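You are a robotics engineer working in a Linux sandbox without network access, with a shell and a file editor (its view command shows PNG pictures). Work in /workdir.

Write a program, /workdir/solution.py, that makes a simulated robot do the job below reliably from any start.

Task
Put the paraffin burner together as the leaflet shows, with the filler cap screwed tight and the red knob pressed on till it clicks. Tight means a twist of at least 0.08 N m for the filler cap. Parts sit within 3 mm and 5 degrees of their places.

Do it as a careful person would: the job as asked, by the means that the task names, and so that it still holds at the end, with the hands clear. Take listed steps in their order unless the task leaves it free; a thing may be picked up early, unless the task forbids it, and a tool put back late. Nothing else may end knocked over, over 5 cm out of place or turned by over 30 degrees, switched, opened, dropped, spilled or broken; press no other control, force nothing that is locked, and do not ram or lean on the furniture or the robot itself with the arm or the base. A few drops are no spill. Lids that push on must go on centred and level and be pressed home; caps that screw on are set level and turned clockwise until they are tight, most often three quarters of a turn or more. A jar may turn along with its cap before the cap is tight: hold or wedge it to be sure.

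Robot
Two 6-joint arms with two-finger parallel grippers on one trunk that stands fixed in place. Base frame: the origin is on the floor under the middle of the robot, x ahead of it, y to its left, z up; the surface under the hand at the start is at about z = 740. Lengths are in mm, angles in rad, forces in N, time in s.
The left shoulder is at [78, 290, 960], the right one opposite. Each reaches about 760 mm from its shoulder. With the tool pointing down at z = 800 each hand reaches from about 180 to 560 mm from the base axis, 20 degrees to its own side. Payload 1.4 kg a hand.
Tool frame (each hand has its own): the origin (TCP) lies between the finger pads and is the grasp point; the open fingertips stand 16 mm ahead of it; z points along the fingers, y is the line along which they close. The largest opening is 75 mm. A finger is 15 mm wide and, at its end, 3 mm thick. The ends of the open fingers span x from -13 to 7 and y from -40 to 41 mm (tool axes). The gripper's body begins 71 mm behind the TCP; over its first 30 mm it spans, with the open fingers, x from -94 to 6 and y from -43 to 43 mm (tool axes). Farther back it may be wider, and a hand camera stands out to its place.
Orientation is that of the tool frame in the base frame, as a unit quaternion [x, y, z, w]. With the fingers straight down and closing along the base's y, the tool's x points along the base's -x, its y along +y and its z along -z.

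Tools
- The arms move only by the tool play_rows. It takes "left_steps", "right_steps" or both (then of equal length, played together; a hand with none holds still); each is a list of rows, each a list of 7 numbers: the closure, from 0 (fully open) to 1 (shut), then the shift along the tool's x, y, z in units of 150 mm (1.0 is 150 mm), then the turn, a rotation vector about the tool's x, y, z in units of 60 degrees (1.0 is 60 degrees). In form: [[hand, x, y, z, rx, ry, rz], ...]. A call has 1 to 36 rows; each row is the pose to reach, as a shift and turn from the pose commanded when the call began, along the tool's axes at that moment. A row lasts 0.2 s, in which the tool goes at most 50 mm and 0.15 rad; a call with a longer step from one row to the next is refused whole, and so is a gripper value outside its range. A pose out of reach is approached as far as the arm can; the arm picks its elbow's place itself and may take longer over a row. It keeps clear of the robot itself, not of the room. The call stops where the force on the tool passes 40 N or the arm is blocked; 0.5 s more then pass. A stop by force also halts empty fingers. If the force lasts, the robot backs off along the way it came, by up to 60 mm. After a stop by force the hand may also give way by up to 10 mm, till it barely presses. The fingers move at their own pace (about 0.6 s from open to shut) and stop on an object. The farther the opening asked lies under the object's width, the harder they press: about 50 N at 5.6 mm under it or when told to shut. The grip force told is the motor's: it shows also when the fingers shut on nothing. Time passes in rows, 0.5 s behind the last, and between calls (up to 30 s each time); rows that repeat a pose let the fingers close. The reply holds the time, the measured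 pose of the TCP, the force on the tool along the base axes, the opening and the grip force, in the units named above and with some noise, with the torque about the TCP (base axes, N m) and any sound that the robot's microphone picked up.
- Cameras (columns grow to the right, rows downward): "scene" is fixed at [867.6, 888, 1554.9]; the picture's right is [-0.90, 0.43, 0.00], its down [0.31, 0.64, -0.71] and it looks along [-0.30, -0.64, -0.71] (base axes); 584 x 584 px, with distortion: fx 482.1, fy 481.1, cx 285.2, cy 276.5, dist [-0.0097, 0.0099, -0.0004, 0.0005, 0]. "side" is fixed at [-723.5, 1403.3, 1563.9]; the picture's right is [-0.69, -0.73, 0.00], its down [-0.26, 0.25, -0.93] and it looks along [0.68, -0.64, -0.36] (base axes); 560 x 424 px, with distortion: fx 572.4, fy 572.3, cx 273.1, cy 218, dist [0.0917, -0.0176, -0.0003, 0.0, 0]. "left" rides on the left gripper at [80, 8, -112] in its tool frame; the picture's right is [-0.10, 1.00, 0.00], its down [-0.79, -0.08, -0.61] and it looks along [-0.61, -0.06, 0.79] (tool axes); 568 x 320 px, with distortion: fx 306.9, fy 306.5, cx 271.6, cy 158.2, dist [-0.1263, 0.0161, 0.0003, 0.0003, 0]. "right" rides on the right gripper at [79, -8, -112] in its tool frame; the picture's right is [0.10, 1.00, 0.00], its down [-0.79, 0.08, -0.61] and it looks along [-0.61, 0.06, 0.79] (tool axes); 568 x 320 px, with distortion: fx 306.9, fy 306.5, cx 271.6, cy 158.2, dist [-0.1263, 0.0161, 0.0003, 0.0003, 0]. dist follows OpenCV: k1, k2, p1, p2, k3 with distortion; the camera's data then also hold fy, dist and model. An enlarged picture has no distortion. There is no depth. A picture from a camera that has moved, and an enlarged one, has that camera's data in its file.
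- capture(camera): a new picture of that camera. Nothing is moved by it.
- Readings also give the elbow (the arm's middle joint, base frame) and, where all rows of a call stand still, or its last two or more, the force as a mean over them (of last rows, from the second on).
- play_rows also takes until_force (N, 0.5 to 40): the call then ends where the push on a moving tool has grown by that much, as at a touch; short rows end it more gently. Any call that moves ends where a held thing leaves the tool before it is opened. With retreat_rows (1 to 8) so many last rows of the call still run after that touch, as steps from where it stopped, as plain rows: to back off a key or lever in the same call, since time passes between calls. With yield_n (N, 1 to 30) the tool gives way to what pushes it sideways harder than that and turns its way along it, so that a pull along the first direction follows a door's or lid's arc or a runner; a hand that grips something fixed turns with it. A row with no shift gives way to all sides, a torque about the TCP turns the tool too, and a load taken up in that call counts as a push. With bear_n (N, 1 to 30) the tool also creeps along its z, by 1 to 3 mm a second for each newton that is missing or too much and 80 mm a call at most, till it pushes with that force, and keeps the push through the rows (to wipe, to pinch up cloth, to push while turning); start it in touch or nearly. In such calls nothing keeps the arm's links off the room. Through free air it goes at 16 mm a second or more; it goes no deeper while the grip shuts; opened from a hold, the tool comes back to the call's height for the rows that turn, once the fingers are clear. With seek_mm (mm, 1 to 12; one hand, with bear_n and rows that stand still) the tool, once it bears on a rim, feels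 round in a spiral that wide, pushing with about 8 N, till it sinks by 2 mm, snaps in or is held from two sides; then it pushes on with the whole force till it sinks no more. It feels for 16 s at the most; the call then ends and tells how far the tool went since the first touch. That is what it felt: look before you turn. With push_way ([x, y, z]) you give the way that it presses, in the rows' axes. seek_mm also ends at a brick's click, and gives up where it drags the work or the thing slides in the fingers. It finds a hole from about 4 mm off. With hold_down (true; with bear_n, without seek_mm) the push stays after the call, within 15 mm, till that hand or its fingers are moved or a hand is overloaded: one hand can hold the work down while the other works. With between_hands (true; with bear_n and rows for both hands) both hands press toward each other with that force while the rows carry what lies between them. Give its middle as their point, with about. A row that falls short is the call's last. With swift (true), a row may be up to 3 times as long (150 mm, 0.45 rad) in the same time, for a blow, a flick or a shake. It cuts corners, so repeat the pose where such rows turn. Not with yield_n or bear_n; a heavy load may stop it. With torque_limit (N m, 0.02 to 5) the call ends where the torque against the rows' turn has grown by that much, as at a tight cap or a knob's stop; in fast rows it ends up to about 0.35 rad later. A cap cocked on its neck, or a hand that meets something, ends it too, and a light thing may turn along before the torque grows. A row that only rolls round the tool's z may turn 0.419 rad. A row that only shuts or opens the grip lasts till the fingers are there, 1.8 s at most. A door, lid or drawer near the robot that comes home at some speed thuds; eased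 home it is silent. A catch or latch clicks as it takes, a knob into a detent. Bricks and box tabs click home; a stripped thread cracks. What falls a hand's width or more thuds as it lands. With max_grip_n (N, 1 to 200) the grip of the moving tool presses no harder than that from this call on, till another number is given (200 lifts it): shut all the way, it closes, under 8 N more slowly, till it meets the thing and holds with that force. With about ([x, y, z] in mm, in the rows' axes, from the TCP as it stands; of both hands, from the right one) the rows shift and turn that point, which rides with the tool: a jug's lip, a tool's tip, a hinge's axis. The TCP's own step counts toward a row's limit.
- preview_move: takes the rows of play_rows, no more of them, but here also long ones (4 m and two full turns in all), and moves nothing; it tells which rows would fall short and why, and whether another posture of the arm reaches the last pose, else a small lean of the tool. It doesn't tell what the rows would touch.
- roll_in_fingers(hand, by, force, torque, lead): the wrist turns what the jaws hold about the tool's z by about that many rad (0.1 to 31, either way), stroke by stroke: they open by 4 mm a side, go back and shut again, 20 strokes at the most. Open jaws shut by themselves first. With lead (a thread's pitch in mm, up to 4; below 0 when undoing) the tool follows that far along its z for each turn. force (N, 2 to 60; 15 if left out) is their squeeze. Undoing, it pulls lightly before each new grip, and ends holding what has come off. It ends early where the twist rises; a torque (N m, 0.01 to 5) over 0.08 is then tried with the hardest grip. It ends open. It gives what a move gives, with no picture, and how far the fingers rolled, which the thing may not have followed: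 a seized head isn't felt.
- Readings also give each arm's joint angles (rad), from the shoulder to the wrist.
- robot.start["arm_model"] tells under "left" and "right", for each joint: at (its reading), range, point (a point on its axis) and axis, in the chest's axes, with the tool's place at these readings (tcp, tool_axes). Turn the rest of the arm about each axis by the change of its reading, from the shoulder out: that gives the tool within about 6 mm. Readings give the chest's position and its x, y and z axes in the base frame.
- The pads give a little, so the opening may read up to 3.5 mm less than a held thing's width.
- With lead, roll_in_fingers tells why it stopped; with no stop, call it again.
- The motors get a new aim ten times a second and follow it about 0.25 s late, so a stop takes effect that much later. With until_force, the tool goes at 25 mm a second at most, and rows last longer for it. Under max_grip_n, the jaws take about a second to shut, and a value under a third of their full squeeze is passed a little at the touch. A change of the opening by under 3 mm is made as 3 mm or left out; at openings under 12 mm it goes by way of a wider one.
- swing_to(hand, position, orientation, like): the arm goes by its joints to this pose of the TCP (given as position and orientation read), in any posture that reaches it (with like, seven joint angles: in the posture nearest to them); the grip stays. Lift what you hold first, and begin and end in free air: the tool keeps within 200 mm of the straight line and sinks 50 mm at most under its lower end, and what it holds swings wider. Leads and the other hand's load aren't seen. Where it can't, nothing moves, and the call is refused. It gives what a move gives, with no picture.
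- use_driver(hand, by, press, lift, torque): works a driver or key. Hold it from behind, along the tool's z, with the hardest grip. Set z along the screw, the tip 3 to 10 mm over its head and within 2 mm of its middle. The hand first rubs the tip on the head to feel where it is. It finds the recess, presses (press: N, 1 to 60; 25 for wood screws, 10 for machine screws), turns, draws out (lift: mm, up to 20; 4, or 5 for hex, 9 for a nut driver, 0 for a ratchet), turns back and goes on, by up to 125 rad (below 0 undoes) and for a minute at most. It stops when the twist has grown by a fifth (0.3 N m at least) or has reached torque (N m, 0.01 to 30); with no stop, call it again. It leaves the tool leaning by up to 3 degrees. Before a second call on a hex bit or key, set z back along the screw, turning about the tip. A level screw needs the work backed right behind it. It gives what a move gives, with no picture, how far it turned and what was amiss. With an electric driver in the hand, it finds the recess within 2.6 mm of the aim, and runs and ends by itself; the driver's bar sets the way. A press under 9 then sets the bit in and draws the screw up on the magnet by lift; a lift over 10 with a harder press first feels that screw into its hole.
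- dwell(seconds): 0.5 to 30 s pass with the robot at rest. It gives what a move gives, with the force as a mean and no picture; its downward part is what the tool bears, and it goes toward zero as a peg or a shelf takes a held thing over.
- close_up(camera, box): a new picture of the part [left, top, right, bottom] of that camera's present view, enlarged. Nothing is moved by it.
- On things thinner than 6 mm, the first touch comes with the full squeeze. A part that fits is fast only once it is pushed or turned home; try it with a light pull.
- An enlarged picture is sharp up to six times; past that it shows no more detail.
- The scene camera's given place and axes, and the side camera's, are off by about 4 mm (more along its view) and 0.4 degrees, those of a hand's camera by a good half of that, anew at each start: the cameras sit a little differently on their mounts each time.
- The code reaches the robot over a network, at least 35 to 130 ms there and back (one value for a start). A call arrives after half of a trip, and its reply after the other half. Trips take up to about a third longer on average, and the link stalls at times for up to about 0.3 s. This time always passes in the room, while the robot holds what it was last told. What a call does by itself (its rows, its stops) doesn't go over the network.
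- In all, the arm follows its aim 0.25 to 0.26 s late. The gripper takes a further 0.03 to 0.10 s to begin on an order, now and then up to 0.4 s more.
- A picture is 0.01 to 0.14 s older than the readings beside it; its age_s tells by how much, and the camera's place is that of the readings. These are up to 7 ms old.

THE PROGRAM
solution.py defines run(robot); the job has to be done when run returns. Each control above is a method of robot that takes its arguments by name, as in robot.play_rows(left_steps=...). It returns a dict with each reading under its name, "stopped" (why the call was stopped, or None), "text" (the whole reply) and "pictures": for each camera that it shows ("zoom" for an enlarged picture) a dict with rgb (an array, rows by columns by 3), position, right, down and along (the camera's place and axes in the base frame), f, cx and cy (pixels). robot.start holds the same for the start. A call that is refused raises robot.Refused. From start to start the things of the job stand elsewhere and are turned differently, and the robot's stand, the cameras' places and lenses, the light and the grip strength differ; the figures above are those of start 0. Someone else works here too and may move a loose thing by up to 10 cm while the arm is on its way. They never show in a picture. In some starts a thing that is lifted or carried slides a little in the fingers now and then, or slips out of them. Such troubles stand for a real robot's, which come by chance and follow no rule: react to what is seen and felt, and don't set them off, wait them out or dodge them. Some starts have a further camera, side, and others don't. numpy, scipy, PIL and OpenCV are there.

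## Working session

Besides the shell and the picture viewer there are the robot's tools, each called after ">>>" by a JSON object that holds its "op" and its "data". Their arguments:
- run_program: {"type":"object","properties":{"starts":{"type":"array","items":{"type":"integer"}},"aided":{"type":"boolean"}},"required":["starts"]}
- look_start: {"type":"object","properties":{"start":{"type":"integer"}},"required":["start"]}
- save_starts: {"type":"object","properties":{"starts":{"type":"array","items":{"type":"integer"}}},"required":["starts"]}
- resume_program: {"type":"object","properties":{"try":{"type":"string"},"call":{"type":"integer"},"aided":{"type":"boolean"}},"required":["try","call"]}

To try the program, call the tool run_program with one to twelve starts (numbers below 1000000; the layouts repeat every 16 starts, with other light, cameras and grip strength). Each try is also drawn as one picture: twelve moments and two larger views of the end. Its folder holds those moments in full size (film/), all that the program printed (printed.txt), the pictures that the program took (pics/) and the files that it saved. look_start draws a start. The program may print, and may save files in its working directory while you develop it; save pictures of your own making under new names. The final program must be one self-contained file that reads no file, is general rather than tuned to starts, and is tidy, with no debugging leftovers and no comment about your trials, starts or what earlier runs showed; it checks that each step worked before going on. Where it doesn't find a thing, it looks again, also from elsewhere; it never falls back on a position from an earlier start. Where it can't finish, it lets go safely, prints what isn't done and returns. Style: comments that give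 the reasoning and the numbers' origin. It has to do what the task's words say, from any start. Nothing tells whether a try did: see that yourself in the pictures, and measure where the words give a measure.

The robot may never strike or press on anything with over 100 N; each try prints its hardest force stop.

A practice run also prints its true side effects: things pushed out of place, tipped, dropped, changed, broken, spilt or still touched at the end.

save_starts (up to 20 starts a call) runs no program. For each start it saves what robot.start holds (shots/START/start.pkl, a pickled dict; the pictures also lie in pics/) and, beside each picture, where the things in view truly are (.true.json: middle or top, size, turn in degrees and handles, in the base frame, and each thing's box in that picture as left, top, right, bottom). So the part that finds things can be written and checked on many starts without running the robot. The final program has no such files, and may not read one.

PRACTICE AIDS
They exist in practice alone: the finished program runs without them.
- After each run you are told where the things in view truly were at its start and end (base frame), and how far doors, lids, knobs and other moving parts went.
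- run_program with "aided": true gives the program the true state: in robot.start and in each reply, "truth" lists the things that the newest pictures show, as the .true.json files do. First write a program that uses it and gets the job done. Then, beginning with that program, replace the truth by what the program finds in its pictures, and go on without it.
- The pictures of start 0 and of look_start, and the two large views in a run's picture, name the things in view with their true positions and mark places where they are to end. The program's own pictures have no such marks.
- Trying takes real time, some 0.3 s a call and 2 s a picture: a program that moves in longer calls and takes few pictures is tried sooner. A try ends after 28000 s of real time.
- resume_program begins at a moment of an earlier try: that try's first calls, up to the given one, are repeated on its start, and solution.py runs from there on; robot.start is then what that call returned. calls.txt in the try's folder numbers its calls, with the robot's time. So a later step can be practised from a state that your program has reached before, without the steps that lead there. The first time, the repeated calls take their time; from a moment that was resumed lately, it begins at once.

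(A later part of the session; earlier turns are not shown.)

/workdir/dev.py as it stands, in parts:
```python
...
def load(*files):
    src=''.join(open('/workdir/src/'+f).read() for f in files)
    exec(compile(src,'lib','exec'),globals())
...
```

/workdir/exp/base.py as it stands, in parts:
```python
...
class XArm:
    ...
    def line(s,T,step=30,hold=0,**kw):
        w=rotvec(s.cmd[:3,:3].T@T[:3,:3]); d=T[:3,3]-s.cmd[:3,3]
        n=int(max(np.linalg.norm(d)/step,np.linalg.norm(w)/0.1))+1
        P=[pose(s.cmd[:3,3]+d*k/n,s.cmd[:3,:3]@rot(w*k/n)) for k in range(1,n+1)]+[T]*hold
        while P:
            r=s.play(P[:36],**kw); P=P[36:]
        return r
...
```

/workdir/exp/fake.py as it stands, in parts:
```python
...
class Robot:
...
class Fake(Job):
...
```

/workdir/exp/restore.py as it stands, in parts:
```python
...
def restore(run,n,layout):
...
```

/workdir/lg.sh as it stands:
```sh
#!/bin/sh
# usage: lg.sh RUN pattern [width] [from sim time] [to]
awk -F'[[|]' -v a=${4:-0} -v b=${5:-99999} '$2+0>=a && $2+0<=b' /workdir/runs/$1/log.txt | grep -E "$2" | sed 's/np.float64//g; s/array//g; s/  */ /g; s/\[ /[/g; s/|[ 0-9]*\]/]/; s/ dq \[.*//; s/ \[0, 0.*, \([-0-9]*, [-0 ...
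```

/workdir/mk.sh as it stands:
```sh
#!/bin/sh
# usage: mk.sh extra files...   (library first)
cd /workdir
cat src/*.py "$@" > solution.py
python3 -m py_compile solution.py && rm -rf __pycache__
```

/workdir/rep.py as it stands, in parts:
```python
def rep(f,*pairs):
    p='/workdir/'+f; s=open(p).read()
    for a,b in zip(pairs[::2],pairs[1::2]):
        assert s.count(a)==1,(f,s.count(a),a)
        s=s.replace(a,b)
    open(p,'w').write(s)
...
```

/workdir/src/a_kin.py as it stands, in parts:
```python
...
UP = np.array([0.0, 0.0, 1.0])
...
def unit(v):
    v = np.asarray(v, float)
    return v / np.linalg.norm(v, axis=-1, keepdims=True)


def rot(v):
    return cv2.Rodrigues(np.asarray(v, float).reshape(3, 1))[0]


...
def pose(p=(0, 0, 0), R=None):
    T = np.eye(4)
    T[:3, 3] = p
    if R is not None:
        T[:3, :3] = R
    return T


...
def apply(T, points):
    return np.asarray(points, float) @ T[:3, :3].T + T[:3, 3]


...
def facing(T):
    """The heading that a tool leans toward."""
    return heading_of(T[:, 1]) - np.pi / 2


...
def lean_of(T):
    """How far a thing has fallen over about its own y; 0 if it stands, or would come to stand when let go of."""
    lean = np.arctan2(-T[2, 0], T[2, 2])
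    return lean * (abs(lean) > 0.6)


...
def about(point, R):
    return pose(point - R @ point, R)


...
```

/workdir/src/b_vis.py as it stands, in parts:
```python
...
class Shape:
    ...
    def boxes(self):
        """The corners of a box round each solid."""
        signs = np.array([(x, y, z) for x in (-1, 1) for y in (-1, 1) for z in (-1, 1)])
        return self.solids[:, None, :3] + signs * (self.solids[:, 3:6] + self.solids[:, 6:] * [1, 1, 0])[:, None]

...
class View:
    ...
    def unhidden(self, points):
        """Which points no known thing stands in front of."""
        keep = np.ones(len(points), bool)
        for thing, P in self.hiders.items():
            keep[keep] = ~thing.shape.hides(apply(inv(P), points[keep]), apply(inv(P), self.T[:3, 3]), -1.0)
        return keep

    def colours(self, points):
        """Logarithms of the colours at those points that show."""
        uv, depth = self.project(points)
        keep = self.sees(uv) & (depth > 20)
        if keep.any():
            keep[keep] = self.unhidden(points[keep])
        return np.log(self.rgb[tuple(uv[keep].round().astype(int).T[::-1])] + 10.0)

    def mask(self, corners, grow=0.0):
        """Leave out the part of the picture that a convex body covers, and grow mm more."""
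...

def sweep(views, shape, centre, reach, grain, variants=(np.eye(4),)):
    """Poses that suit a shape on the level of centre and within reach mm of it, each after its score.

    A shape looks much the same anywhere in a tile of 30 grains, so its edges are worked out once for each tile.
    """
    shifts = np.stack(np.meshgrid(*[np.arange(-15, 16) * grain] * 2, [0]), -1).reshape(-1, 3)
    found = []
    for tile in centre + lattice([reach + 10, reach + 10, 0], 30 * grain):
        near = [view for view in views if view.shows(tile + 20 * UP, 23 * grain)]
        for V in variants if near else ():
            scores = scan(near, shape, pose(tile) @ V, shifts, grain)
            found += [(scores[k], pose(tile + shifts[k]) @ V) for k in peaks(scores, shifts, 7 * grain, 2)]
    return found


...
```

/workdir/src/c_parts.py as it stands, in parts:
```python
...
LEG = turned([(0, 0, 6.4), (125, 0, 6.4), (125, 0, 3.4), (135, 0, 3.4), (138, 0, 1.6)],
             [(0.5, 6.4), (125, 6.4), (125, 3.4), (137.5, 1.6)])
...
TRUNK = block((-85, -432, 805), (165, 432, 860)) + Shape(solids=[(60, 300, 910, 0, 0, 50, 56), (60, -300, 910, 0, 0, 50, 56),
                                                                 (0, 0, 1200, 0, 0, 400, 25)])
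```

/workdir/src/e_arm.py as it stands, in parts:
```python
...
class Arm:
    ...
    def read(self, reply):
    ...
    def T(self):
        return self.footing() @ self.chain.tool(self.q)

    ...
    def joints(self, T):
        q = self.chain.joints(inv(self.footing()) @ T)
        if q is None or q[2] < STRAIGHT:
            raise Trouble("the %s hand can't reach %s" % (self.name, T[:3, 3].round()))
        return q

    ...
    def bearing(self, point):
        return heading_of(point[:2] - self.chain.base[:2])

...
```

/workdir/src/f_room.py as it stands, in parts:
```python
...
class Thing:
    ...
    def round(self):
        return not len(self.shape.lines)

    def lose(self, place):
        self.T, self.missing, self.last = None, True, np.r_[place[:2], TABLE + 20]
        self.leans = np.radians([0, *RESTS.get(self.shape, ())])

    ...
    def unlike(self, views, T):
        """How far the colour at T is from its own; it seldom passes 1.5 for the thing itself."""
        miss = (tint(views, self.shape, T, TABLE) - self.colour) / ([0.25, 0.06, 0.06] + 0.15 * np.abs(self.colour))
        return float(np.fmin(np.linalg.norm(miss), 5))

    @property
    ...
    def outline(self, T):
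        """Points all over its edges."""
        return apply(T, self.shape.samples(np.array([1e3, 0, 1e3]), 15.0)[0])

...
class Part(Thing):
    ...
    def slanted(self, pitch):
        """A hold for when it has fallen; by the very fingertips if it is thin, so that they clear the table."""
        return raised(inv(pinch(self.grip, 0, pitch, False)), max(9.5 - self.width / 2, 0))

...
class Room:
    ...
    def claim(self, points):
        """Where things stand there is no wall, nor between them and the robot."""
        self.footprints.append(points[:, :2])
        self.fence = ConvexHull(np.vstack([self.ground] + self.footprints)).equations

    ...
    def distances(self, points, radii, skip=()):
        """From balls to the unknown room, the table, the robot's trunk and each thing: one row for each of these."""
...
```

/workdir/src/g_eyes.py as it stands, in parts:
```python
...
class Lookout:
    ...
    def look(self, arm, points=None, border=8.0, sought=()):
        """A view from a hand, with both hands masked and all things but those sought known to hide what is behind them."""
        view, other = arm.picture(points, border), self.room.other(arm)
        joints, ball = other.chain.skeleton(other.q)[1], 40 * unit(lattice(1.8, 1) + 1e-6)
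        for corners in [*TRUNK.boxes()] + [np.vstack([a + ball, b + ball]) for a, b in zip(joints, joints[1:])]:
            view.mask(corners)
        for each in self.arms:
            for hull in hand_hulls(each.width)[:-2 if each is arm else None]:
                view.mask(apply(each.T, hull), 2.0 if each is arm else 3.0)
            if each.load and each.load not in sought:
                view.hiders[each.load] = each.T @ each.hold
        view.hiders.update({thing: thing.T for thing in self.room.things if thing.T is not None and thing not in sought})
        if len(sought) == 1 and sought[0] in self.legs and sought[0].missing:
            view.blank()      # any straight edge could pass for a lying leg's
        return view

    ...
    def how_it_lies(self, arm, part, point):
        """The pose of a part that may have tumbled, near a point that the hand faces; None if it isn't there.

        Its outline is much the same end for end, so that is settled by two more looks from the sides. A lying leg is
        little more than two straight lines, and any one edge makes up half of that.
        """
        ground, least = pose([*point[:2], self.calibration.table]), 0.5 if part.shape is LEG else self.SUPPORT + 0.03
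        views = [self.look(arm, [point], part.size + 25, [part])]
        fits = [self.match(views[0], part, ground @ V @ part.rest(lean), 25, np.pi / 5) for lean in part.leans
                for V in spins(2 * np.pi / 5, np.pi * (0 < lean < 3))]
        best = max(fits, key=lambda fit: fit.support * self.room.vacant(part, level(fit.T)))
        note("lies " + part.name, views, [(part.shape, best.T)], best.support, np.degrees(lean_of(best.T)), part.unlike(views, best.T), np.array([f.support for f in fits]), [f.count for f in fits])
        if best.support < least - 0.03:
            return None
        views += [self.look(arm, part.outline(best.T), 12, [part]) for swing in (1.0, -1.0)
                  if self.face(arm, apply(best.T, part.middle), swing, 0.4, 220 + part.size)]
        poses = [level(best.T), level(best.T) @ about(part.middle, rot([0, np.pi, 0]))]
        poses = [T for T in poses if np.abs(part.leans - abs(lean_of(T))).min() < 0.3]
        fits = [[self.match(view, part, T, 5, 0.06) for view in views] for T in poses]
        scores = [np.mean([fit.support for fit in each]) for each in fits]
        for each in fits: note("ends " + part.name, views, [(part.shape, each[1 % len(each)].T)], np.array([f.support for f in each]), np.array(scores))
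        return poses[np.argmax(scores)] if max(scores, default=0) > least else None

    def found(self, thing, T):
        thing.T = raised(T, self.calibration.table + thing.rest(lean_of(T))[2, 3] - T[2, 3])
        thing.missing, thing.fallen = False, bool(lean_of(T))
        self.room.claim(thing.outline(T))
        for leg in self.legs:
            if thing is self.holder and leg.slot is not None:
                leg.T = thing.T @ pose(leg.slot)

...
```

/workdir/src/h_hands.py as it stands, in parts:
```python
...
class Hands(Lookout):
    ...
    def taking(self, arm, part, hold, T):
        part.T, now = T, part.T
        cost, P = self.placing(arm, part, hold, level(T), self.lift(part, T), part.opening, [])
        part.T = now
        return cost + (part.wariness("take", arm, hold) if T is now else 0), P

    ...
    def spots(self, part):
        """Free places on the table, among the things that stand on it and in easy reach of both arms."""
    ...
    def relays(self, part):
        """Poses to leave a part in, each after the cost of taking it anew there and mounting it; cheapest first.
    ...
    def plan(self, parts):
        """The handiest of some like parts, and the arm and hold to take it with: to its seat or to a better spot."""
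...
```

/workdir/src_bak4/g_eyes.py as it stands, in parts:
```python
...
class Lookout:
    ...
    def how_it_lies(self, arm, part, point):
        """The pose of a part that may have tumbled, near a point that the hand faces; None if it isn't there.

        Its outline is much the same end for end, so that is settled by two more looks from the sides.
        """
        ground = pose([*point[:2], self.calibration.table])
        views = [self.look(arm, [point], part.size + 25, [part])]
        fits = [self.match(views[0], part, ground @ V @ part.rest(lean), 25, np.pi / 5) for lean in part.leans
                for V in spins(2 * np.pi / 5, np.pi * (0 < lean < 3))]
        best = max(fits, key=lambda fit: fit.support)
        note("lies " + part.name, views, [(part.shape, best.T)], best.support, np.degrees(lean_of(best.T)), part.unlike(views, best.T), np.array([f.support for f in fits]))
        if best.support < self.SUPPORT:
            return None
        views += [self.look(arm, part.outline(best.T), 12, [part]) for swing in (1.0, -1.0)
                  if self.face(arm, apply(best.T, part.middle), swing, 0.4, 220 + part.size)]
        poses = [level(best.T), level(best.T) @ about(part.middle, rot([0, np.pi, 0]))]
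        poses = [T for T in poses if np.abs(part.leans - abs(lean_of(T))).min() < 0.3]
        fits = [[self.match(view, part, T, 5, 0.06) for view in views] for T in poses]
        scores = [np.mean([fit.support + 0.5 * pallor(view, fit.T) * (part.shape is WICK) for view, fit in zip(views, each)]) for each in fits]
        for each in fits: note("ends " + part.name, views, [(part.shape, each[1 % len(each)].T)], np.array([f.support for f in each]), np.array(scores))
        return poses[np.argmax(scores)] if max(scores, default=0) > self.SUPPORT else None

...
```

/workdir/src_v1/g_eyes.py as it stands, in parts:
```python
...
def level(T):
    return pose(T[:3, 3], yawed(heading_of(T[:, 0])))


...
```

```bash
cd /workdir && python3 - <<'EOF'
from rep import *
rep('src/b_vis.py', '''        for thing, P in self.hiders.items():
            self.mask(thing.outline(P), 5.0)
''', '''        for thing, P in self.hiders.items():
            self.mask(thing.outline(P) if thing.round else apply(P, thing.corners), 5.0)
        self.hiders = {}
''',
'''def sweep(views, shape''', '''def gleam(view, T):
    """How much a lying leg stands out as a bar, by its shine and its shadow: 0.6 or more. A mere edge gives about 0."""
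    across = unit(np.cross(T[:3, 2], view.T[:3, 3] - T[:3, 3]))
    lines = [view.colours(apply(T, np.outer(range(10, 120, 5), UP)) + aside * across) for aside in (-20, *range(-9, 10), 20)]
    profile = [np.median(line.mean(1)) for line in lines] if min(map(len, lines)) > 4 else [0.0]
    return np.ptp(profile) - abs(profile[0] - profile[-1])


def sweep(views, shape''')
rep('src/f_room.py', '''        """How far the colour at T is from its own; it seldom passes 1.5 for the thing itself."""
''', '''        """How far the colour at T is from its own; it seldom passes 1.5 for the thing itself."""
        if self.shape is LEG and lean_of(T):
            return 4 * (0.85 - np.mean(sorted(gleam(view, T) for view in views)[-2:]))
''')
rep('src/g_eyes.py', '''        Its outline is much the same end for end, so that is settled by two more looks from the sides. A lying leg is
        little more than two straight lines, and any one edge makes up half of that.
''', '''        Its outline is much the same end for end, so that is settled by two more looks from the sides.
''',
'''        ground, least = pose([*point[:2], self.calibration.table]), 0.5 if part.shape is LEG else self.SUPPORT + 0.03
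''', '''        ground = pose([*point[:2], self.calibration.table])
''',
"        if best.support < least - 0.03:\n", "        if best.support < self.SUPPORT or part.shape is LEG and part.unlike(views, best.T) > 1.5:\n",
"max(scores, default=0) > least else None", "max(scores, default=0) > self.SUPPORT else None",
'''        for corners in [*TRUNK.boxes()] + [np.vstack([a + ball, b + ball]) for a, b in zip(joints, joints[1:])]:
            view.mask(corners)
''', '''        for corners in [*TRUNK.boxes()] + [np.vstack([a + ball, b + ball]) for a, b in zip(joints, joints[1:])]:
            view.mask(corners, 4.0)
''')
EOF
cat exp/fake2.py | head -70; cat exp/restore.py | head -30
```

```text
# dry run of the recovery: one part lies somewhere
import sys
args=sys.argv[1:]; sys.argv=['x','']+args[1:]
s=open('/workdir/exp/fake.py').read(); exec(s[:s.index("L=pickle.load")])
L=pickle.load(open('/workdir/layouts.pkl','rb'))
a,b=map(int,args[0].split('-'))
for seed in range(a,b):
    r=np.random.default_rng(seed); n=int(r.integers(16)); t0=time.time(); job=Fake(Robot(n)); job.true={t['name']:tpose(t) for t in L[n]}; OUT.clear()
    lg=[np.array(t['centre']) for t in L[n] if 'leg' in t['name'] and 'hold' not in t['name']]
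    if 'leg holder' not in job.true and lg: job.true['leg holder']=pose([*np.mean(lg,0)[:2],740],yawed(heading_of(lg[-1]-lg[0])))
    job.calibrate(); job.search(); k=seed%11; part=job.parts[k]
    for p in job.parts[:k]: job.tank.shape+=p.shape.at(*p.seat); p.T,p.done,p.placed,p.slot=None,True,True,None
    home=part.T[:3,3]; part.lose(home); part.slot=None; part.last=None; lean=r.choice(part.leans[1:])
    while True:
        u=r.uniform(); p=home*(1-u)+u*job.tank.T[:3,3]+r.normal(0,60,3); T=pose([*p[:2],740],yawed(r.uniform(0,6.3)))@part.rest(lean)
        if job.room.vacant(part,T): break
    job.found(part,T); tr=0
    try:
      for _ in range(12):
        try: job.step(part)
        except Trouble as e: say('TROUBLE',part.name,e); tr+=1+2*('no hand' in str(e))
        if part.placed or tr>2: break
    except SystemExit: pass
    if not part.placed and part.T is not None:
        names=['fence','floor','trunk']+[t.name for t in job.room.things if t.T is not None and t is not part]
        d=job.room.distances(part.outline(part.T),0,[part]).min(1); OUT.append(str([(a,int(b)) for a,b in zip(names,d) if b<60 and a!='floor']))
        OUT.append(str([(int(np.linalg.norm(p[:2]-a.chain.base[:2])),int(np.degrees(wrap(facing(part.T)-a.bearing(p),np.pi)))) for a in job.arms]))
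    print(seed,'L%d'%n,part.name,int(np.degrees(lean)),p[:2].astype(int),'ok' if part.placed else 'FAILED','%.0fs'%(time.time()-t0),' |'.join(' '.join(l.split()) for l in ''.join(OUT).split('\n')).replace(part.name+' ','').replace('(direct inf) ',''),flush=True)
import sys
sys.argv=['x','']
s=open('/workdir/exp/fake.py').read(); exec(s[:s.index("L=pickle.load")]); VERB=True
def restore(run,n,layout):
    job=Fake(Robot(layout)); S=pickle.load(open(f'/workdir/runs/{run}/sightings.pkl','rb'))
    A={a.name:a for a in job.arms}
    for name,q,seat,seen,cov in S:
        A[name].readings=q; A[name].seat=seat; job.calibration.update(A[name],seen,cov)
    r=pickle.load(open(f'/workdir/runs/{run}/n{n:03d}.pkl','rb')); v=r['views'][0]
    job.tank.T=job.calibration.tank(); job.room.claim(job.tank.outline(job.tank.T)); A[v['arm']].readings=v['q']
    left=list(job.room.things)
    for name,sh,P in v['hiders']:
        t=[t for t in left if t.name==name][0]; left.remove(t); t.T=P; job.room.claim(t.outline(P))
    return job
if __name__=='__main__':
    job=restore('020_start67',76,3); L,R=job.arms; part=job.parts[3]
    job.tank.shape=Shape(**pickle.load(open('/workdir/runs/020_start67/n069.pkl','rb'))['items'][0][0])+WICK.at(0,0,55)
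    hold=part.holds()[0]; L.load,L.hold=part,hold; L.readings=L.readings_at(L.joints(part.T@inv(hold))); part.T=None
    R.readings=R.joints(pose(R.chain.base+yawed(-.5)@[235,0,65],tool_axes(-.5,.15)))
    cost,S=job.mounting(L,part,hold); goal=raised(S,job.over(part))@inv(hold); print(cost,goal[:3,3],L.margin(goal),L.margin(L.T),L.q,L.joints(goal))
    names=['fence','floor','trunk']+[t.name for t in job.room.things if t.T is not None]+['own','other']
    for tag,q in (('from',L.q),('to',L.joints(goal))):
        g=job.room.gaps(L,[q],L.body())[:,0]; print('   ',tag,[(n,round(x)) for n,x in zip(names,g) if x<45])
    for k in range(12): t=time.time(); w=job.room.route(L,goal,L.body(),22 if k<8 else 11); print(w and len(w),time.time()-t)
```

```bash
cd /workdir && python3 - <<'EOF'
from rep import *
rep('src/g_eyes.py', "            view.mask(corners, 4.0)\n", "            view.mask(corners)\n")
EOF
./lg.sh 023_start60 "ends (spreader|wick)" 100; cat > exp/r2.py <<'EOF'
exec(open('/workdir/exp/restore.py').read().split("if __name__")[0])
import re
log=open('/workdir/runs/023_start60/log.txt').read()
for name,k in (('spreader',7),('wick',2)):
    n=int(re.findall(r'#(\d+) lies '+name,log)[-1]); job=restore('023_start60',n,12); part=job.parts[k]
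    T=pickle.load(open(f'/workdir/runs/023_start60/n{n:03d}.pkl','rb'))['items'][0][1]
    part.lose(T[:3,3]); part.last=None; job.found(part,level(T))
    names=['fence','floor','trunk']+[t.name for t in job.room.things if t.T is not None and t is not part]
    d=job.room.distances(part.outline(part.T),0,[part]).min(1); print(name,np.degrees([lean_of(part.T),facing(part.T)]),[(a,int(b)) for a,b in zip(names,d) if b<150])
    for arm in job.arms:
        print(arm.name,int(np.degrees(arm.bearing(T[:3,3]))),[(p,round(c,1)) for p in range(-180,180,8) for c in [job.taking(arm,part,part.slanted(np.radians(p)),part.T)[0]] if c<np.inf])
EOF
OMP_NUM_THREADS=1 python3 exp/r2.py 2>&1 | sed 's/np.float64//g' | tail
```

```text
[794] #50 ends wick [0.57 0.06 0.04] [0.28 0.17]
[794] #51 ends wick [0.56 0.07 0.04] [0.28 0.17]
[815] #53 ends wick [0.64 0.63 0.56] [0.52 0.72]
[815] #54 ends wick [0.63 0.64 0.56] [0.52 0.72]
[1499] #88 ends spreader [0.62 0.68 0.77] [0.69 0.38]
[1499] #89 ends spreader [0.43 0.24 0.46] [0.69 0.38]
Traceback (most recent call last):
  File "/workdir/exp/r2.py", line 5, in <module>
    n=int(re.findall(r'#(\d+) lies '+name,log)[-1]); job=restore('023_start60',n,12); part=job.parts[k]
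                                                         ~~~~~~~^^^^^^^^^^^^^^^^^^^^
  File "<string>", line 5, in restore
FileNotFoundError: [Errno 2] No such file or directory: '/workdir/runs/023_start60/sightings.pkl'
```

```bash
cd /workdir && cat > exp/r2.py <<'EOF'
exec(open('/workdir/exp/restore.py').read().split("if __name__")[0])
import re
log=open('/workdir/runs/023_start60/log.txt').read()
for name,k in (('spreader',7),('wick',2)):
    n=int(re.findall(r'#(\d+) lies '+name,log)[-1]); job=Fake(Robot(12)); part=job.parts[k]
    r=pickle.load(open(f'/workdir/runs/023_start60/n{n:03d}.pkl','rb')); T=r['items'][0][1]
    left=list(job.room.things)
    for nm,sh,P in r['views'][0]['hiders']:
        t=[t for t in left if t.name==nm][0]; left.remove(t); t.T=P; job.room.claim(t.outline(P))
    part.lose(T[:3,3]); part.last=None; job.found(part,level(T))
    names=['fence','floor','trunk']+[t.name for t in job.room.things if t.T is not None and t is not part]
    d=job.room.distances(part.outline(part.T),0,[part]).min(1); print(name,np.degrees([lean_of(part.T),facing(part.T)]),[(a,int(b)) for a,b in zip(names,d) if b<150])
    for arm in job.arms:
        print(arm.name,int(np.degrees(arm.bearing(T[:3,3]))),[(p,round(c,1)) for p in range(-180,180,8) for c in [job.taking(arm,part,part.slanted(np.radians(p)),part.T)[0]] if c<np.inf])
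EOF
OMP_NUM_THREADS=1 python3 exp/r2.py 2>&1 | sed 's/np.float64//g' | tail
```

```text
spreader [131.9 -94.9] [('floor', 0), ('tank', 20), ('knob', 121)]
left -17 []
right 52 []
wick [90.1  2.8] [('fence', 110), ('floor', 0), ('leg holder', 19), ('narrow tube', 65), ('leg', 90), ('leg', 46), ('leg', 40)]
left -55 []
right -5 [(92, (5.0)), (100, (4.1)), (108, (4.1)), (116, (4.6)), (124, (5.4)), (132, (6.3)), (140, (17.3))]
```

```bash
cd /workdir && cat >> exp/r2.py <<'EOF'
for flip in (0,np.pi):
    job.found(part,level(T)@about(part.middle,rot([0,flip,0]))); arm=job.arms[1]
    print(np.degrees(lean_of(part.T)),[(p,round(c,1)) for p in range(-180,180,8) for c in [job.taking(arm,part,part.slanted(np.radians(p)),part.T)[0]] if c<np.inf])
    print(len(job.spots(part)),[round(c,1) for c,_ in job.relays(part)[:80:8]])
    try: job.plan([part])
    except Trouble as e: print(e)
EOF
OMP_NUM_THREADS=1 python3 exp/r2.py 2>&1 | sed 's/np.float64//g' | tail -8;  ./lg.sh 023_start60 "plan wick" 200
```

```text
right -5 [(92, (5.0)), (100, (4.1)), (108, (4.1)), (116, (4.6)), (124, (5.4)), (132, (6.3)), (140, (17.3))]
90.07470807480081 [(92, (5.0)), (100, (4.1)), (108, (4.1)), (116, (4.6)), (124, (5.4)), (132, (6.3)), (140, (17.3))]
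5 [(9.3), (11.1), (14.1), (22.9), (57.8), (59.2), (60.5), inf, inf, inf]
plan wick 44.9 right 88.0 relay takes inf mounts inf direct inf
-89.9252919251992 [(-92, (6.3)), (-84, (5.4)), (-76, (6.0)), (-68, (8.8)), (-60, (17.2)), (-52, (14.1)), (-44, (8.8)), (-36, (8.6))]
5 [(9.3), (11.1), (14.1), (22.9), (57.8), (59.2), (60.5), inf, inf, inf]
plan wick inf left -25.0 direct takes inf mounts inf direct inf
no hand can bring the wick to its place
[649] plan wick 8.07 right 52.0 direct takes 1.8 mounts 1.42 direct 8.07
[815] plan wick inf left -25.0 direct takes inf mounts inf direct inf
```

```bash
cd /workdir && (OMP_NUM_THREADS=1 timeout 560 python3 exp/fake.py 1,3,5,9 > /tmp/f1.txt 2>&1 & OMP_NUM_THREADS=1 timeout 560 python3 exp/fake.py 12,13,14,15 > /tmp/f2.txt 2>&1; wait); cut -c1-260 /tmp/f1.txt /tmp/f2.txt | tail -40; ./mk.sh exp/dbg.py
```

```text
== layout 1 done cpu 78 s, robot 1313 s  |knob 6.2 l 28 |filler cap 5.3 l 10 screw l0/25 |wick 3.4 l 36 |collar 4.3 l 0 |narrow tube 2.4 l 36 |wide tube 2.0 l 28 |jacket 6.6 r 52 |spreader 15.3 r 52 |leg 8.7 r 10 (direct 11) ->[320 -20][ 0 10 0] |leg 0.9 l 10 
== layout 3 done cpu 58 s, robot 1290 s  |knob 5.3 l 10 |filler cap 6.2 l-12 screw l0/25 |wick 2.5 l 20 |collar 6.2 l-12 |narrow tube 7.7 l 60 |wide tube 1.3 l 10 |jacket 2.3 l 10 |spreader 6.1 l 0 |leg 1.3 l 20 |leg 1.8 l 28 |leg 2.7 l 36 |pot stand 6.0 l 10
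== layout 5 done cpu 87 s, robot 1442 s  |knob 4.7 l 20 |filler cap 7.5 l 28 screw l28/9 |wick 4.4 l 44 |collar 20.4 r 52 (direct inf) ->[380 40][ 0 51 0] |collar 5.7 l 20 |narrow tube 1.7 l 20 |wide tube 2.0 l 28 |jacket 29.6 r 74 (direct inf) ->[410 190][ 0 
== layout 9 done cpu 72 s, robot 1319 s  |knob 5.1 l 20 |filler cap 5.4 l 10 screw l0/25 |wick 2.3 l 20 |collar 28.6 r 58 (direct inf) ->[380 220][ 0 60 0] |collar 5.7 l 20 |narrow tube 1.3 l 20 |wide tube 2.0 l 28 |jacket 12.9 r 52 (direct 13) ->[380 70][ 0 5
== layout 12 done cpu 60 s, robot 1186 s  |knob 5.5 l 28 |filler cap 5.1 l 0 screw l0/25 |wick 6.9 r 52 |collar 6.4 l 28 |narrow tube 7.8 r 52 |wide tube 3.6 l 44 |jacket 6.1 l 52 |spreader 8.9 l 28 |leg 3.4 l 44 |leg 3.3 r 44 |leg 6.7 r 60 |pot stand 7.6 l 20
== layout 13 done cpu 61 s, robot 1203 s  |knob 5.3 l 20 |filler cap 5.6 l 0 screw l0/25 |wick 4.8 l 44 |collar 5.6 l 20 |narrow tube 4.9 r 52 |wide tube 1.9 l 28 |jacket 3.3 l 28 |spreader 12.3 r 52 |leg 3.3 l 44 |leg 2.5 r 36 |leg 4.4 l 52 |pot stand 9.5 l 2
== layout 14 done cpu 77 s, robot 1325 s  |knob 5.7 l 20 |filler cap 4.6 l 0 screw l0/25 |wick 2.2 l 20 |collar 4.9 l 10 |narrow tube 0.9 l 10 |wide tube 1.5 l 20 |jacket 13.1 r 60 (direct inf) ->[380 70][ 0 59 0] |jacket 2.6 l 20 |spreader 11.7 l 44 NOFACE NO
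== layout 15 done cpu 53 s, robot 1197 s  |knob 4.4 l 0 |filler cap 5.6 l 10 screw l10/23 |wick 2.3 l 20 |collar 6.5 l 28 |narrow tube 8.4 r 60 |wide tube 2.1 l 28 |jacket 9.5 r 60 |spreader 8.0 l 20 |leg 4.9 l 52 |leg 4.6 r 52 |leg 4.6 r 52 |pot stand 8.8 l 3
```

>>> {"op": "run_program", "data": {"starts": [124,125,126,127,129,131,133,137]}}

```text
start 124: the program ran to its end; ended at 2224 s after 973 calls; force stops 0; side effects: none; picture: runs/025_start124/film.png
truly, at the start (base frame, mm): paraffin burner tank middle [551.0, 160.0, 791.0], turned -88.0 degrees; burner wick middle [549.0, -336.0, 762.0], turned 97.0 degrees; burner collar middle [490.0, -66.0, 758.0], turned 60.0 degrees; narrow flame tube middle [577.0, -223.0, 773.0], turned 113.0 degrees; wide flame tube middle [687.0, 358.0, 780.0], turned -87.0 degrees; burner jacket middle [615.0, -78.0, 780.0], turned 51.0 degrees; flame spreader middle [460.0, 25.0, 754.0], turned 156.0 degrees; burner leg middle [452.0, -171.0, 819.0], turned -64.0 degrees; burner leg middle [474.0, -216.0, 819.0], turned -64.0 degrees; burner leg middle [496.0, -261.0, 819.0], turned -64.0 degrees; pot stand middle [563.0, 612.0, 753.0], turned 158.0 degrees; filler cap middle [431.0, 416.0, 749.0], turned 40.0 degrees; wick knob middle [377.0, 183.0, 749.0], turned -173.0 degrees; leg holder middle [474.0, -216.0, 756.0], turned -64.0 degrees
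truly, at the end (base frame, mm): paraffin burner tank middle [551.0, 160.0, 791.0], turned -88.0 degrees; burner wick middle [551.0, 160.0, 817.0], turned 130.0 degrees; burner collar middle [551.0, 160.0, 813.0], turned 85.0 degrees; narrow flame tube middle [551.0, 161.0, 868.0], turned -153.0 degrees; wide flame tube middle [552.0, 161.0, 863.0], turned -108.0 degrees; burner jacket middle [552.0, 160.0, 857.0], turned 69.0 degrees; flame spreader middle [550.0, 161.0, 905.0], turned 175.0 degrees; burner leg middle [625.0, 162.0, 864.0], turned -27.0 degrees; burner leg middle [516.0, 95.0, 864.0], turned 8.0 degrees; burner leg middle [512.0, 223.0, 864.0], turned -20.0 degrees; pot stand middle [551.0, 161.0, 933.0], turned 152.0 degrees; filler cap middle [489.0, 158.0, 806.0], turned 3.0 degrees; wick knob middle [583.0, 107.0, 811.0], turned -173.0 degrees; leg holder middle [470.0, -216.0, 756.0], turned -66.0 degrees
The burner is put together.

start 125: the program ran to its end; ended at 2014 s after 890 calls; force stops 0; side effects: none; picture: runs/025_start125/film.png
truly, at the start (base frame, mm): paraffin burner tank middle [534.0, 136.0, 791.0], turned -102.0 degrees; burner wick middle [581.0, -83.0, 762.0], turned 3.0 degrees; burner collar middle [385.0, -38.0, 758.0], turned -124.0 degrees; narrow flame tube middle [363.0, -340.0, 773.0], turned -48.0 degrees; wide flame tube middle [358.0, 197.0, 780.0], turned -36.0 degrees; burner jacket middle [253.0, -167.0, 780.0], turned -174.0 degrees; flame spreader middle [644.0, -294.0, 754.0], turned 102.0 degrees; burner leg middle [467.0, -155.0, 819.0], turned -83.0 degrees; burner leg middle [473.0, -205.0, 819.0], turned -83.0 degrees; burner leg middle [479.0, -254.0, 819.0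], turned -83.0 degrees; pot stand middle [631.0, 411.0, 753.0], turned 91.0 degrees; filler cap middle [346.0, 275.0, 749.0], turned -165.0 degrees; wick knob middle [462.0, 395.0, 749.0], turned -117.0 degrees; leg holder middle [473.0, -205.0, 756.0], turned -83.0 degrees
truly, at the end (base frame, mm): paraffin burner tank middle [535.0, 136.0, 791.0], turned -102.0 degrees; burner wick middle [535.0, 136.0, 817.0], turned 5.0 degrees; burner collar middle [535.0, 136.0, 813.0], turned -99.0 degrees; narrow flame tube middle [535.0, 136.0, 868.0], turned 32.0 degrees; wide flame tube middle [535.0, 135.0, 863.0], turned -33.0 degrees; burner jacket middle [536.0, 135.0, 857.0], turned -95.0 degrees; flame spreader middle [535.0, 136.0, 905.0], turned 126.0 degrees; burner leg middle [607.0, 120.0, 864.0], turned -52.0 degrees; burner leg middle [513.0, 206.0, 864.0], turned -43.0 degrees; burner leg middle [485.0, 81.0, 864.0], turned -62.0 degrees; pot stand middle [536.0, 135.0, 933.0], turned 18.0 degrees; filler cap middle [474.0, 149.0, 806.0], turned 134.0 degrees; wick knob middle [554.0, 77.0, 811.0], turned -151.0 degrees; leg holder middle [472.0, -203.0, 756.0], turned -84.0 degrees
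The burner is put together.

start 126: the program ran to its end; ended at 2307 s after 915 calls; force stops 0; side effects: none; picture: runs/025_start126/film.png
truly, at the start (base frame, mm): paraffin burner tank middle [517.0, 268.0, 791.0], turned -89.0 degrees; burner wick middle [534.0, 73.0, 762.0], turned -175.0 degrees; burner collar middle [258.0, -88.0, 758.0], turned -158.0 degrees; narrow flame tube middle [399.0, 135.0, 773.0], turned 34.0 degrees; wide flame tube middle [314.0, 222.0, 780.0], turned 87.0 degrees; burner jacket middle [718.0, -75.0, 780.0], turned 179.0 degrees; flame spreader middle [410.0, -250.0, 754.0], turned -40.0 degrees; burner leg middle [487.0, -148.0, 819.0], turned -84.0 degrees; burner leg middle [492.0, -197.0, 819.0], turned -84.0 degrees; burner leg middle [498.0, -247.0, 819.0], turned -84.0 degrees; pot stand middle [597.0, 584.0, 753.0], turned -142.0 degrees; filler cap middle [378.0, 421.0, 749.0], turned 31.0 degrees; wick knob middle [283.0, 290.0, 749.0], turned -66.0 degrees; leg holder middle [492.0, -197.0, 756.0], turned -84.0 degrees
truly, at the end (base frame, mm): paraffin burner tank middle [517.0, 268.0, 791.0], turned -89.0 degrees; burner wick middle [517.0, 268.0, 817.0], turned -151.0 degrees; burner collar middle [517.0, 267.0, 813.0], turned -85.0 degrees; narrow flame tube middle [517.0, 268.0, 868.0], turned 55.0 degrees; wide flame tube middle [516.0, 267.0, 863.0], turned 116.0 degrees; burner jacket middle [516.0, 268.0, 857.0], turned -120.0 degrees; flame spreader middle [517.0, 267.0, 905.0], turned 11.0 degrees; burner leg middle [591.0, 269.0, 864.0], turned -40.0 degrees; burner leg middle [481.0, 203.0, 864.0], turned -47.0 degrees; burner leg middle [479.0, 331.0, 864.0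], turned -29.0 degrees; pot stand middle [517.0, 268.0, 933.0], turned 151.0 degrees; filler cap middle [455.0, 266.0, 806.0], turned -8.0 degrees; wick knob middle [549.0, 214.0, 811.0], turned -14.0 degrees; leg holder middle [488.0, -190.0, 756.0], turned -84.0 degrees
The burner is put together.

start 127: the program ran to its end; ended at 2286 s after 958 calls; force stops 0; side effects: none; picture: runs/025_start127/film.png
truly, at the start (base frame, mm): paraffin burner tank middle [539.0, 186.0, 791.0], turned -168.0 degrees; burner wick middle [516.0, 15.0, 762.0], turned 16.0 degrees; burner collar middle [303.0, -224.0, 758.0], turned -87.0 degrees; narrow flame tube middle [691.0, -217.0, 773.0], turned -150.0 degrees; wide flame tube middle [520.0, 413.0, 780.0], turned -37.0 degrees; burner jacket middle [710.0, -22.0, 780.0], turned 32.0 degrees; flame spreader middle [347.0, -143.0, 754.0], turned -154.0 degrees; burner leg middle [523.0, -175.0, 819.0], turned -99.0 degrees; burner leg middle [515.0, -224.0, 819.0], turned -99.0 degrees; burner leg middle [507.0, -274.0, 819.0], turned -99.0 degrees; pot stand middle [390.0, 601.0, 753.0], turned -128.0 degrees; filler cap middle [406.0, 388.0, 749.0], turned -21.0 degrees; wick knob middle [291.0, 277.0, 749.0], turned 139.0 degrees; leg holder middle [515.0, -224.0, 756.0], turned -99.0 degrees
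truly, at the end (base frame, mm): paraffin burner tank middle [539.0, 186.0, 791.0], turned -169.0 degrees; burner wick middle [539.0, 187.0, 817.0], turned 33.0 degrees; burner collar middle [539.0, 187.0, 813.0], turned -35.0 degrees; narrow flame tube middle [539.0, 186.0, 868.0], turned -144.0 degrees; wide flame tube middle [539.0, 187.0, 863.0], turned -68.0 degrees; burner jacket middle [539.0, 188.0, 857.0], turned 54.0 degrees; flame spreader middle [540.0, 186.0, 905.0], turned -111.0 degrees; burner leg middle [595.0, 235.0, 864.0], turned -91.0 degrees; burner leg middle [469.0, 210.0, 864.0], turned -60.0 degrees; burner leg middle [554.0, 114.0, 864.0], turned -61.0 degrees; pot stand middle [540.0, 186.0, 933.0], turned -169.0 degrees; filler cap middle [527.0, 247.0, 806.0], turned -43.0 degrees; wick knob middle [493.0, 145.0, 811.0], turned 151.0 degrees; leg holder middle [509.0, -222.0, 756.0], turned -100.0 degrees
At the pot stand: the pot stand has turned in the fingers.
The burner is put together.

start 129: the program ran to its end; ended at 2415 s after 999 calls; force stops 0; side effects: none; picture: runs/025_start129/film.png
truly, at the start (base frame, mm): paraffin burner tank middle [436.0, 219.0, 791.0], turned -52.0 degrees; burner wick middle [482.0, -118.0, 762.0], turned 156.0 degrees; burner collar middle [329.0, -26.0, 758.0], turned 84.0 degrees; narrow flame tube middle [392.0, -211.0, 773.0], turned -111.0 degrees; wide flame tube middle [627.0, 216.0, 780.0], turned 158.0 degrees; burner jacket middle [629.0, -431.0, 780.0], turned -62.0 degrees; flame spreader middle [756.0, -305.0, 754.0], turned -106.0 degrees; burner leg middle [442.0, -326.0, 819.0], turned -61.0 degrees; burner leg middle [466.0, -370.0, 819.0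], turned -61.0 degrees; burner leg middle [491.0, -414.0, 819.0], turned -61.0 degrees; pot stand middle [653.0, 494.0, 753.0], turned 143.0 degrees; filler cap middle [430.0, -1.0, 749.0], turned 88.0 degrees; wick knob middle [528.0, -56.0, 749.0], turned -115.0 degrees; leg holder middle [466.0, -370.0, 756.0], turned -61.0 degrees
truly, at the end (base frame, mm): paraffin burner tank middle [437.0, 219.0, 791.0], turned -52.0 degrees; burner wick middle [437.0, 219.0, 817.0], turned -173.0 degrees; burner collar middle [436.0, 219.0, 813.0], turned 119.0 degrees; narrow flame tube middle [436.0, 219.0, 868.0], turned -67.0 degrees; wide flame tube middle [437.0, 219.0, 863.0], turned 166.0 degrees; burner jacket middle [437.0, 219.0, 857.0], turned 51.0 degrees; flame spreader middle [436.0, 219.0, 905.0], turned -122.0 degrees; burner leg middle [495.0, 264.0, 864.0], turned 36.0 degrees; burner leg middle [447.0, 145.0, 864.0], turned -1.0 degrees; burner leg middle [368.0, 247.0, 864.0], turned 16.0 degrees; pot stand middle [437.0, 219.0, 933.0], turned -172.0 degrees; filler cap middle [388.0, 181.0, 806.0], turned 107.0 degrees; wick knob middle [494.0, 196.0, 811.0], turned -91.0 degrees; leg holder middle [464.0, -369.0, 756.0], turned -61.0 degrees
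The burner is put together.

start 131: the program ran to its end; ended at 2315 s after 911 calls; force stops 0; side effects: none; picture: runs/025_start131/film.png
truly, at the start (base frame, mm): paraffin burner tank middle [303.0, 526.0, 791.0], turned 34.0 degrees; burner wick middle [594.0, 398.0, 762.0], turned 129.0 degrees; burner collar middle [196.0, 275.0, 758.0], turned -118.0 degrees; narrow flame tube middle [752.0, 389.0, 773.0], turned 50.0 degrees; wide flame tube middle [7.0, 533.0, 780.0], turned -4.0 degrees; burner jacket middle [477.0, 395.0, 780.0], turned 11.0 degrees; flame spreader middle [395.0, 37.0, 754.0], turned -87.0 degrees; burner leg middle [549.0, 200.0, 819.0], turned -51.0 degrees; burner leg middle [581.0, 162.0, 819.0], turned -51.0 degrees; burner leg middle [613.0, 123.0, 819.0], turned -51.0 degrees; pot stand middle [102.0, 791.0, 753.0], turned 10.0 degrees; filler cap middle [87.0, 459.0, 749.0], turned -98.0 degrees; wick knob middle [243.0, 380.0, 749.0], turned 20.0 degrees; burner leaflet middle [540.0, 669.0, 873.0], turned -41.0 degrees; leg holder middle [581.0, 162.0, 756.0], turned -51.0 degrees
truly, at the end (base frame, mm): paraffin burner tank middle [304.0, 527.0, 791.0], turned 34.0 degrees; burner wick middle [304.0, 526.0, 817.0], turned 147.0 degrees; burner collar middle [304.0, 527.0, 813.0], turned -30.0 degrees; narrow flame tube middle [304.0, 527.0, 868.0], turned 56.0 degrees; wide flame tube middle [304.0, 527.0, 863.0], turned -66.0 degrees; burner jacket middle [305.0, 527.0, 857.0], turned 42.0 degrees; flame spreader middle [304.0, 528.0, 905.0], turned -4.0 degrees; burner leg middle [378.0, 531.0, 864.0], turned 13.0 degrees; burner leg middle [263.0, 588.0, 864.0], turned 21.0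 degrees; burner leg middle [271.0, 460.0, 864.0], turned -9.0 degrees; pot stand middle [304.0, 527.0, 933.0], turned -87.0 degrees; filler cap middle [338.0, 475.0, 806.0], turned -151.0 degrees; wick knob middle [331.0, 582.0, 811.0], turned 28.0 degrees; burner leaflet middle [474.0, 740.0, 873.0], turned -42.0 degrees
At the leg: the leg won't go into its place.
The burner is put together.

start 133: the program ran to its end; ended at 2676 s after 1107 calls; force stops 0; side effects: none; picture: runs/025_start133/film.png
truly, at the start (base frame, mm): paraffin burner tank middle [574.0, 258.0, 791.0], turned 67.0 degrees; burner wick middle [628.0, 13.0, 762.0], turned 125.0 degrees; burner collar middle [693.0, -194.0, 758.0], turned -112.0 degrees; narrow flame tube middle [569.0, 106.0, 773.0], turned -179.0 degrees; wide flame tube middle [366.0, 188.0, 780.0], turned 155.0 degrees; burner jacket middle [775.0, -47.0, 780.0], turned -35.0 degrees; flame spreader middle [335.0, -56.0, 754.0], turned 119.0 degrees; burner leg middle [523.0, -212.0, 819.0], turned -102.0 degrees; burner leg middle [513.0, -261.0, 819.0], turned -102.0 degrees; burner leg middle [502.0, -310.0, 819.0], turned -102.0 degrees; pot stand middle [494.0, 598.0, 753.0], turned 154.0 degrees; filler cap middle [399.0, 395.0, 749.0], turned -62.0 degrees; wick knob middle [450.0, 42.0, 749.0], turned 72.0 degrees; leg holder middle [513.0, -261.0, 756.0], turned -102.0 degrees
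truly, at the end (base frame, mm): paraffin burner tank middle [575.0, 260.0, 791.0], turned 64.0 degrees; burner wick middle [576.0, 260.0, 817.0], turned 145.0 degrees; burner collar middle [575.0, 260.0, 813.0], turned 4.0 degrees; narrow flame tube middle [575.0, 259.0, 868.0], turned -163.0 degrees; wide flame tube middle [575.0, 260.0, 863.0], turned 172.0 degrees; burner jacket middle [575.0, 260.0, 857.0], turned 20.0 degrees; flame spreader middle [574.0, 260.0, 905.0], turned 168.0 degrees; burner leg middle [636.0, 302.0, 864.0], turned -83.0 degrees; burner leg middle [581.0, 186.0, 864.0], turned -48.0 degrees; burner leg middle [509.0, 291.0, 864.0], turned -2.0 degrees; pot stand middle [576.0, 260.0, 933.0], turned -176.0 degrees; filler cap middle [631.0, 233.0, 806.0], turned -88.0 degrees; wick knob middle [571.0, 321.0, 811.0], turned 105.0 degrees; leg holder middle [508.0, -258.0, 756.0], turned -100.0 degrees
At the filler cap: the left hand can't reach [622. 219. 831.].
At the filler cap: the filler cap isn't where it was.
At the filler cap: the filler cap isn't where it was.
At the filler cap: the filler cap isn't where it was.
At the filler cap: the left hand can't reach [622. 217. 831.].
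At the filler cap: the filler cap isn't where it was.
At the filler cap: the filler cap isn't where it was.
At the collar: the collar isn't where it was.
The burner is put together.

start 137: the program ran to its end; ended at 1013 s after 397 calls; force stops 0; side effects: none; picture: runs/025_start137/film.png
truly, at the start (base frame, mm): paraffin burner tank middle [568.0, 281.0, 791.0], turned -95.0 degrees; burner wick middle [331.0, 119.0, 762.0], turned -77.0 degrees; burner collar middle [763.0, -175.0, 758.0], turned -142.0 degrees; narrow flame tube middle [459.0, 139.0, 773.0], turned -6.0 degrees; wide flame tube middle [517.0, 474.0, 780.0], turned -17.0 degrees; burner jacket middle [688.0, -79.0, 780.0], turned 3.0 degrees; flame spreader middle [534.0, 128.0, 754.0], turned -112.0 degrees; burner leg middle [455.0, -96.0, 819.0], turned -72.0 degrees; burner leg middle [470.0, -144.0, 819.0], turned -72.0 degrees; burner leg middle [485.0, -192.0, 819.0], turned -72.0 degrees; pot stand middle [404.0, 695.0, 753.0], turned -50.0 degrees; filler cap middle [420.0, 335.0, 749.0], turned 37.0 degrees; wick knob middle [412.0, 209.0, 749.0], turned 137.0 degrees; leg holder middle [470.0, -144.0, 756.0], turned -72.0 degrees
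truly, at the end (base frame, mm): paraffin burner tank middle [567.0, 281.0, 791.0], turned -95.0 degrees; burner wick middle [567.0, 281.0, 817.0], turned -42.0 degrees; burner collar middle [829.0, -107.0, 758.0], turned -140.0 degrees; narrow flame tube middle [459.0, 139.0, 773.0], turned -6.0 degrees; wide flame tube middle [517.0, 474.0, 780.0], turned -17.0 degrees; burner jacket middle [688.0, -79.0, 780.0], turned 3.0 degrees; flame spreader middle [534.0, 128.0, 754.0], turned -112.0 degrees; burner leg middle [455.0, -96.0, 819.0], turned -72.0 degrees; burner leg middle [470.0, -144.0, 819.0], turned -72.0 degrees; burner leg middle [485.0, -192.0, 819.0], turned -72.0 degrees; pot stand middle [404.0, 695.0, 753.0], turned -50.0 degrees; filler cap middle [506.0, 286.0, 806.0], turned 30.0 degrees; wick knob middle [594.0, 225.0, 811.0], turned 142.0 degrees; leg holder middle [470.0, -144.0, 756.0], turned -72.0 degrees
At the collar: the collar isn't where it was.
At the collar: no hand can bring the collar to its place.
At the collar: no hand can bring the collar to its place.
At the collar: no hand can bring the collar to its place.
At the collar: no hand can bring the collar to its place.
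At the collar: no hand can bring the collar to its place.
At the collar: no hand can bring the collar to its place.
At the collar: no hand can bring the collar to its place.
At the collar: no hand can bring the collar to its place.
Not in place: collar, narrow tube, wide tube, jacket, spreader, leg, leg, leg, pot stand.
```

```bash
cd /workdir && grep -H "isn't where\|slipped\|turned in" runs/01[6-9]*/printed.txt runs/02[015]*/printed.txt | sed 's/runs.//; s/.printed.txt//' | sort | uniq -c; ./lg.sh 025_start133 "screw|TROUBLE|see filler|hidden|grasp miss|width|after filler" 170 450 1100
```

```text
     10 016_start57:At the leg: the leg isn't where it was.
      2 019_start99:At the filler cap: the filler cap isn't where it was.
      1 021_start116:At the filler cap: the filler cap isn't where it was.
      1 021_start120:At the pot stand: the pot stand slipped out of the fingers.
      1 021_start123:At the wick: the wick slipped out of the fingers.
      1 025_start127:At the pot stand: the pot stand has turned in the fingers.
      1 025_start133:At the collar: the collar isn't where it was.
      5 025_start133:At the filler cap: the filler cap isn't where it was.
      1 025_start137:At the collar: the collar isn't where it was.
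[460] #34 see filler cap 0.54 135 0.78 [-0.06 -1.78 0.08] 20
[464] #35 see filler cap 0.61 136 0.69 [-0.06 0.29 -0.44] 10
[464] grasp miss [-13.19 -1.3 -53.3 0.1 0.42 0.02]
[474] #36 see filler cap 0.64 123 0.65 [0.36 -0.41 -0.51] 5
[474] grasp miss [0.5 0.33 -0.73 -0.09 0.13 0.1 ]
[476] width 30.7 36.7 [-0.63 0.11 -0.32 0.14 -0.14 -0.05]
[584] screw left 28.0 11
[608] #42 see filler cap 0.33 119 5.0 [8.4 -1.99 3.18] 10
[608] grasp miss [-9.77 6.15 -54.81 0.64 0.04 -0.07]
[608] TROUBLE filler cap the left hand can't reach [622. 219. 831.]
[611] screw left 28.0 11
[630] #44 see filler cap 0.26 117 5.0 [10.22 -0.24 1.22] 10
[630] grasp miss [-15.64 -1.13 -55.33 0.61 0.05 -0.14]
[644] #45 see filler cap 0.24 110 5.0 [4.24 2.11 0.46] 5
[647] TROUBLE filler cap the filler cap isn't where it was
[650] screw left 28.0 11
[669] #47 see filler cap 0.28 117 5.0 [10.33 -0.64 2.21] 10
[669] grasp miss [-14.25 -0.05 -54.19 0.03 0.16 0.07]
[676] #48 see filler cap 0.23 110 5.0 [4.57 1.99 0.55] 5
[679] TROUBLE filler cap the filler cap isn't where it was
[682] screw left 28.0 11
[702] #50 see filler cap 0.29 112 5.0 [9.94 -0.66 2.37] 10
[702] grasp miss [-10.63 2.96 -49.05 -0.54 0.85 0.44]
[712] #51 see filler cap 0.25 112 5.0 [3.91 0.63 0.94] 5
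[716] TROUBLE filler cap the filler cap isn't where it was
[718] screw left 28.0 11
[738] #53 see filler cap 0.33 118 5.0 [8.68 -2.43 2.95] 10
[738] grasp miss [-9.33 7.27 -54.37 0.38 0.1 -0.19]
[738] TROUBLE filler cap the left hand can't reach [622. 217. 831.]
[741] screw left 28.0 11
[761] #55 see filler cap 0.26 117 5.0 [9.77 -0.56 1.26] 10
[761] grasp miss [-14.96 -0.38 -54.74 0.37 0.1 -0.2 ]
[768] #56 see filler cap 0.22 121 5.0 [1.95 -1.05 2.28] 5
[771] TROUBLE filler cap the filler cap isn't where it was
[774] screw left 28.0 11
[794] #58 see filler cap 0.29 113 5.0 [9.63 -0.54 1.91] 10
[794] grasp miss [-10.09 1.3 -49.9 -0.37 0.46 0.35]
[807] #59 see filler cap 0.22 112 5.0 [3.74 1.78 0.63] 5
[810] TROUBLE filler cap the filler cap isn't where it was
[813] screw left 28.0 11
[832] #61 see filler cap 0.32 115 5.0 [7.86 -2.23 3.53] 10
[832] grasp miss [-11.74 1.22 -50.34 -0.17 0.4 0.07]
[840] #62 see filler cap 0.54 121 5.0 [1.26 -0.74 3.99] 5
[840] grasp miss [3.82 1.76 3.55 0.21 0.02 -0.11]
[849] #63 see filler cap 0.58 116 5.0 [0.8 -2.21 2.2 ] 5
[849] grasp miss [-0.29 1.87 1.53 0.14 -0. -0.05]
[853] #64 see filler cap 0.61 116 5.0 [0.23 -0.73 0.61] 5
[853] grasp miss [-0.01 0.56 0.86 0.13 -0.06 0.08]
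[855] width 30.9 38.2 [-0.12 0. -0.23 0.24 -0.06 0.13]
[1046] #67 after filler cap 0.55 230 [0.07 -0.05 0.06] [-0.38 0.4 ] 0.58 -999 [0.15 0.73 0.62] 0.65 -953 [0.97 -0.89 -0.22]
[1069] grasp miss [-24.7 -3.81 -53.55 -0.19 -0.07 -0.14]
[1079] grasp miss [1.45 2.43 0.31 -0.28 0.15 -0.03]
[1086] grasp miss [1.67 -0.62 0.72 -0.17 0.12 -0.09]
[1088] width 37.2 38.2 [1.96 -0.75 0.27 -0.16 0.41 -0.18]
```

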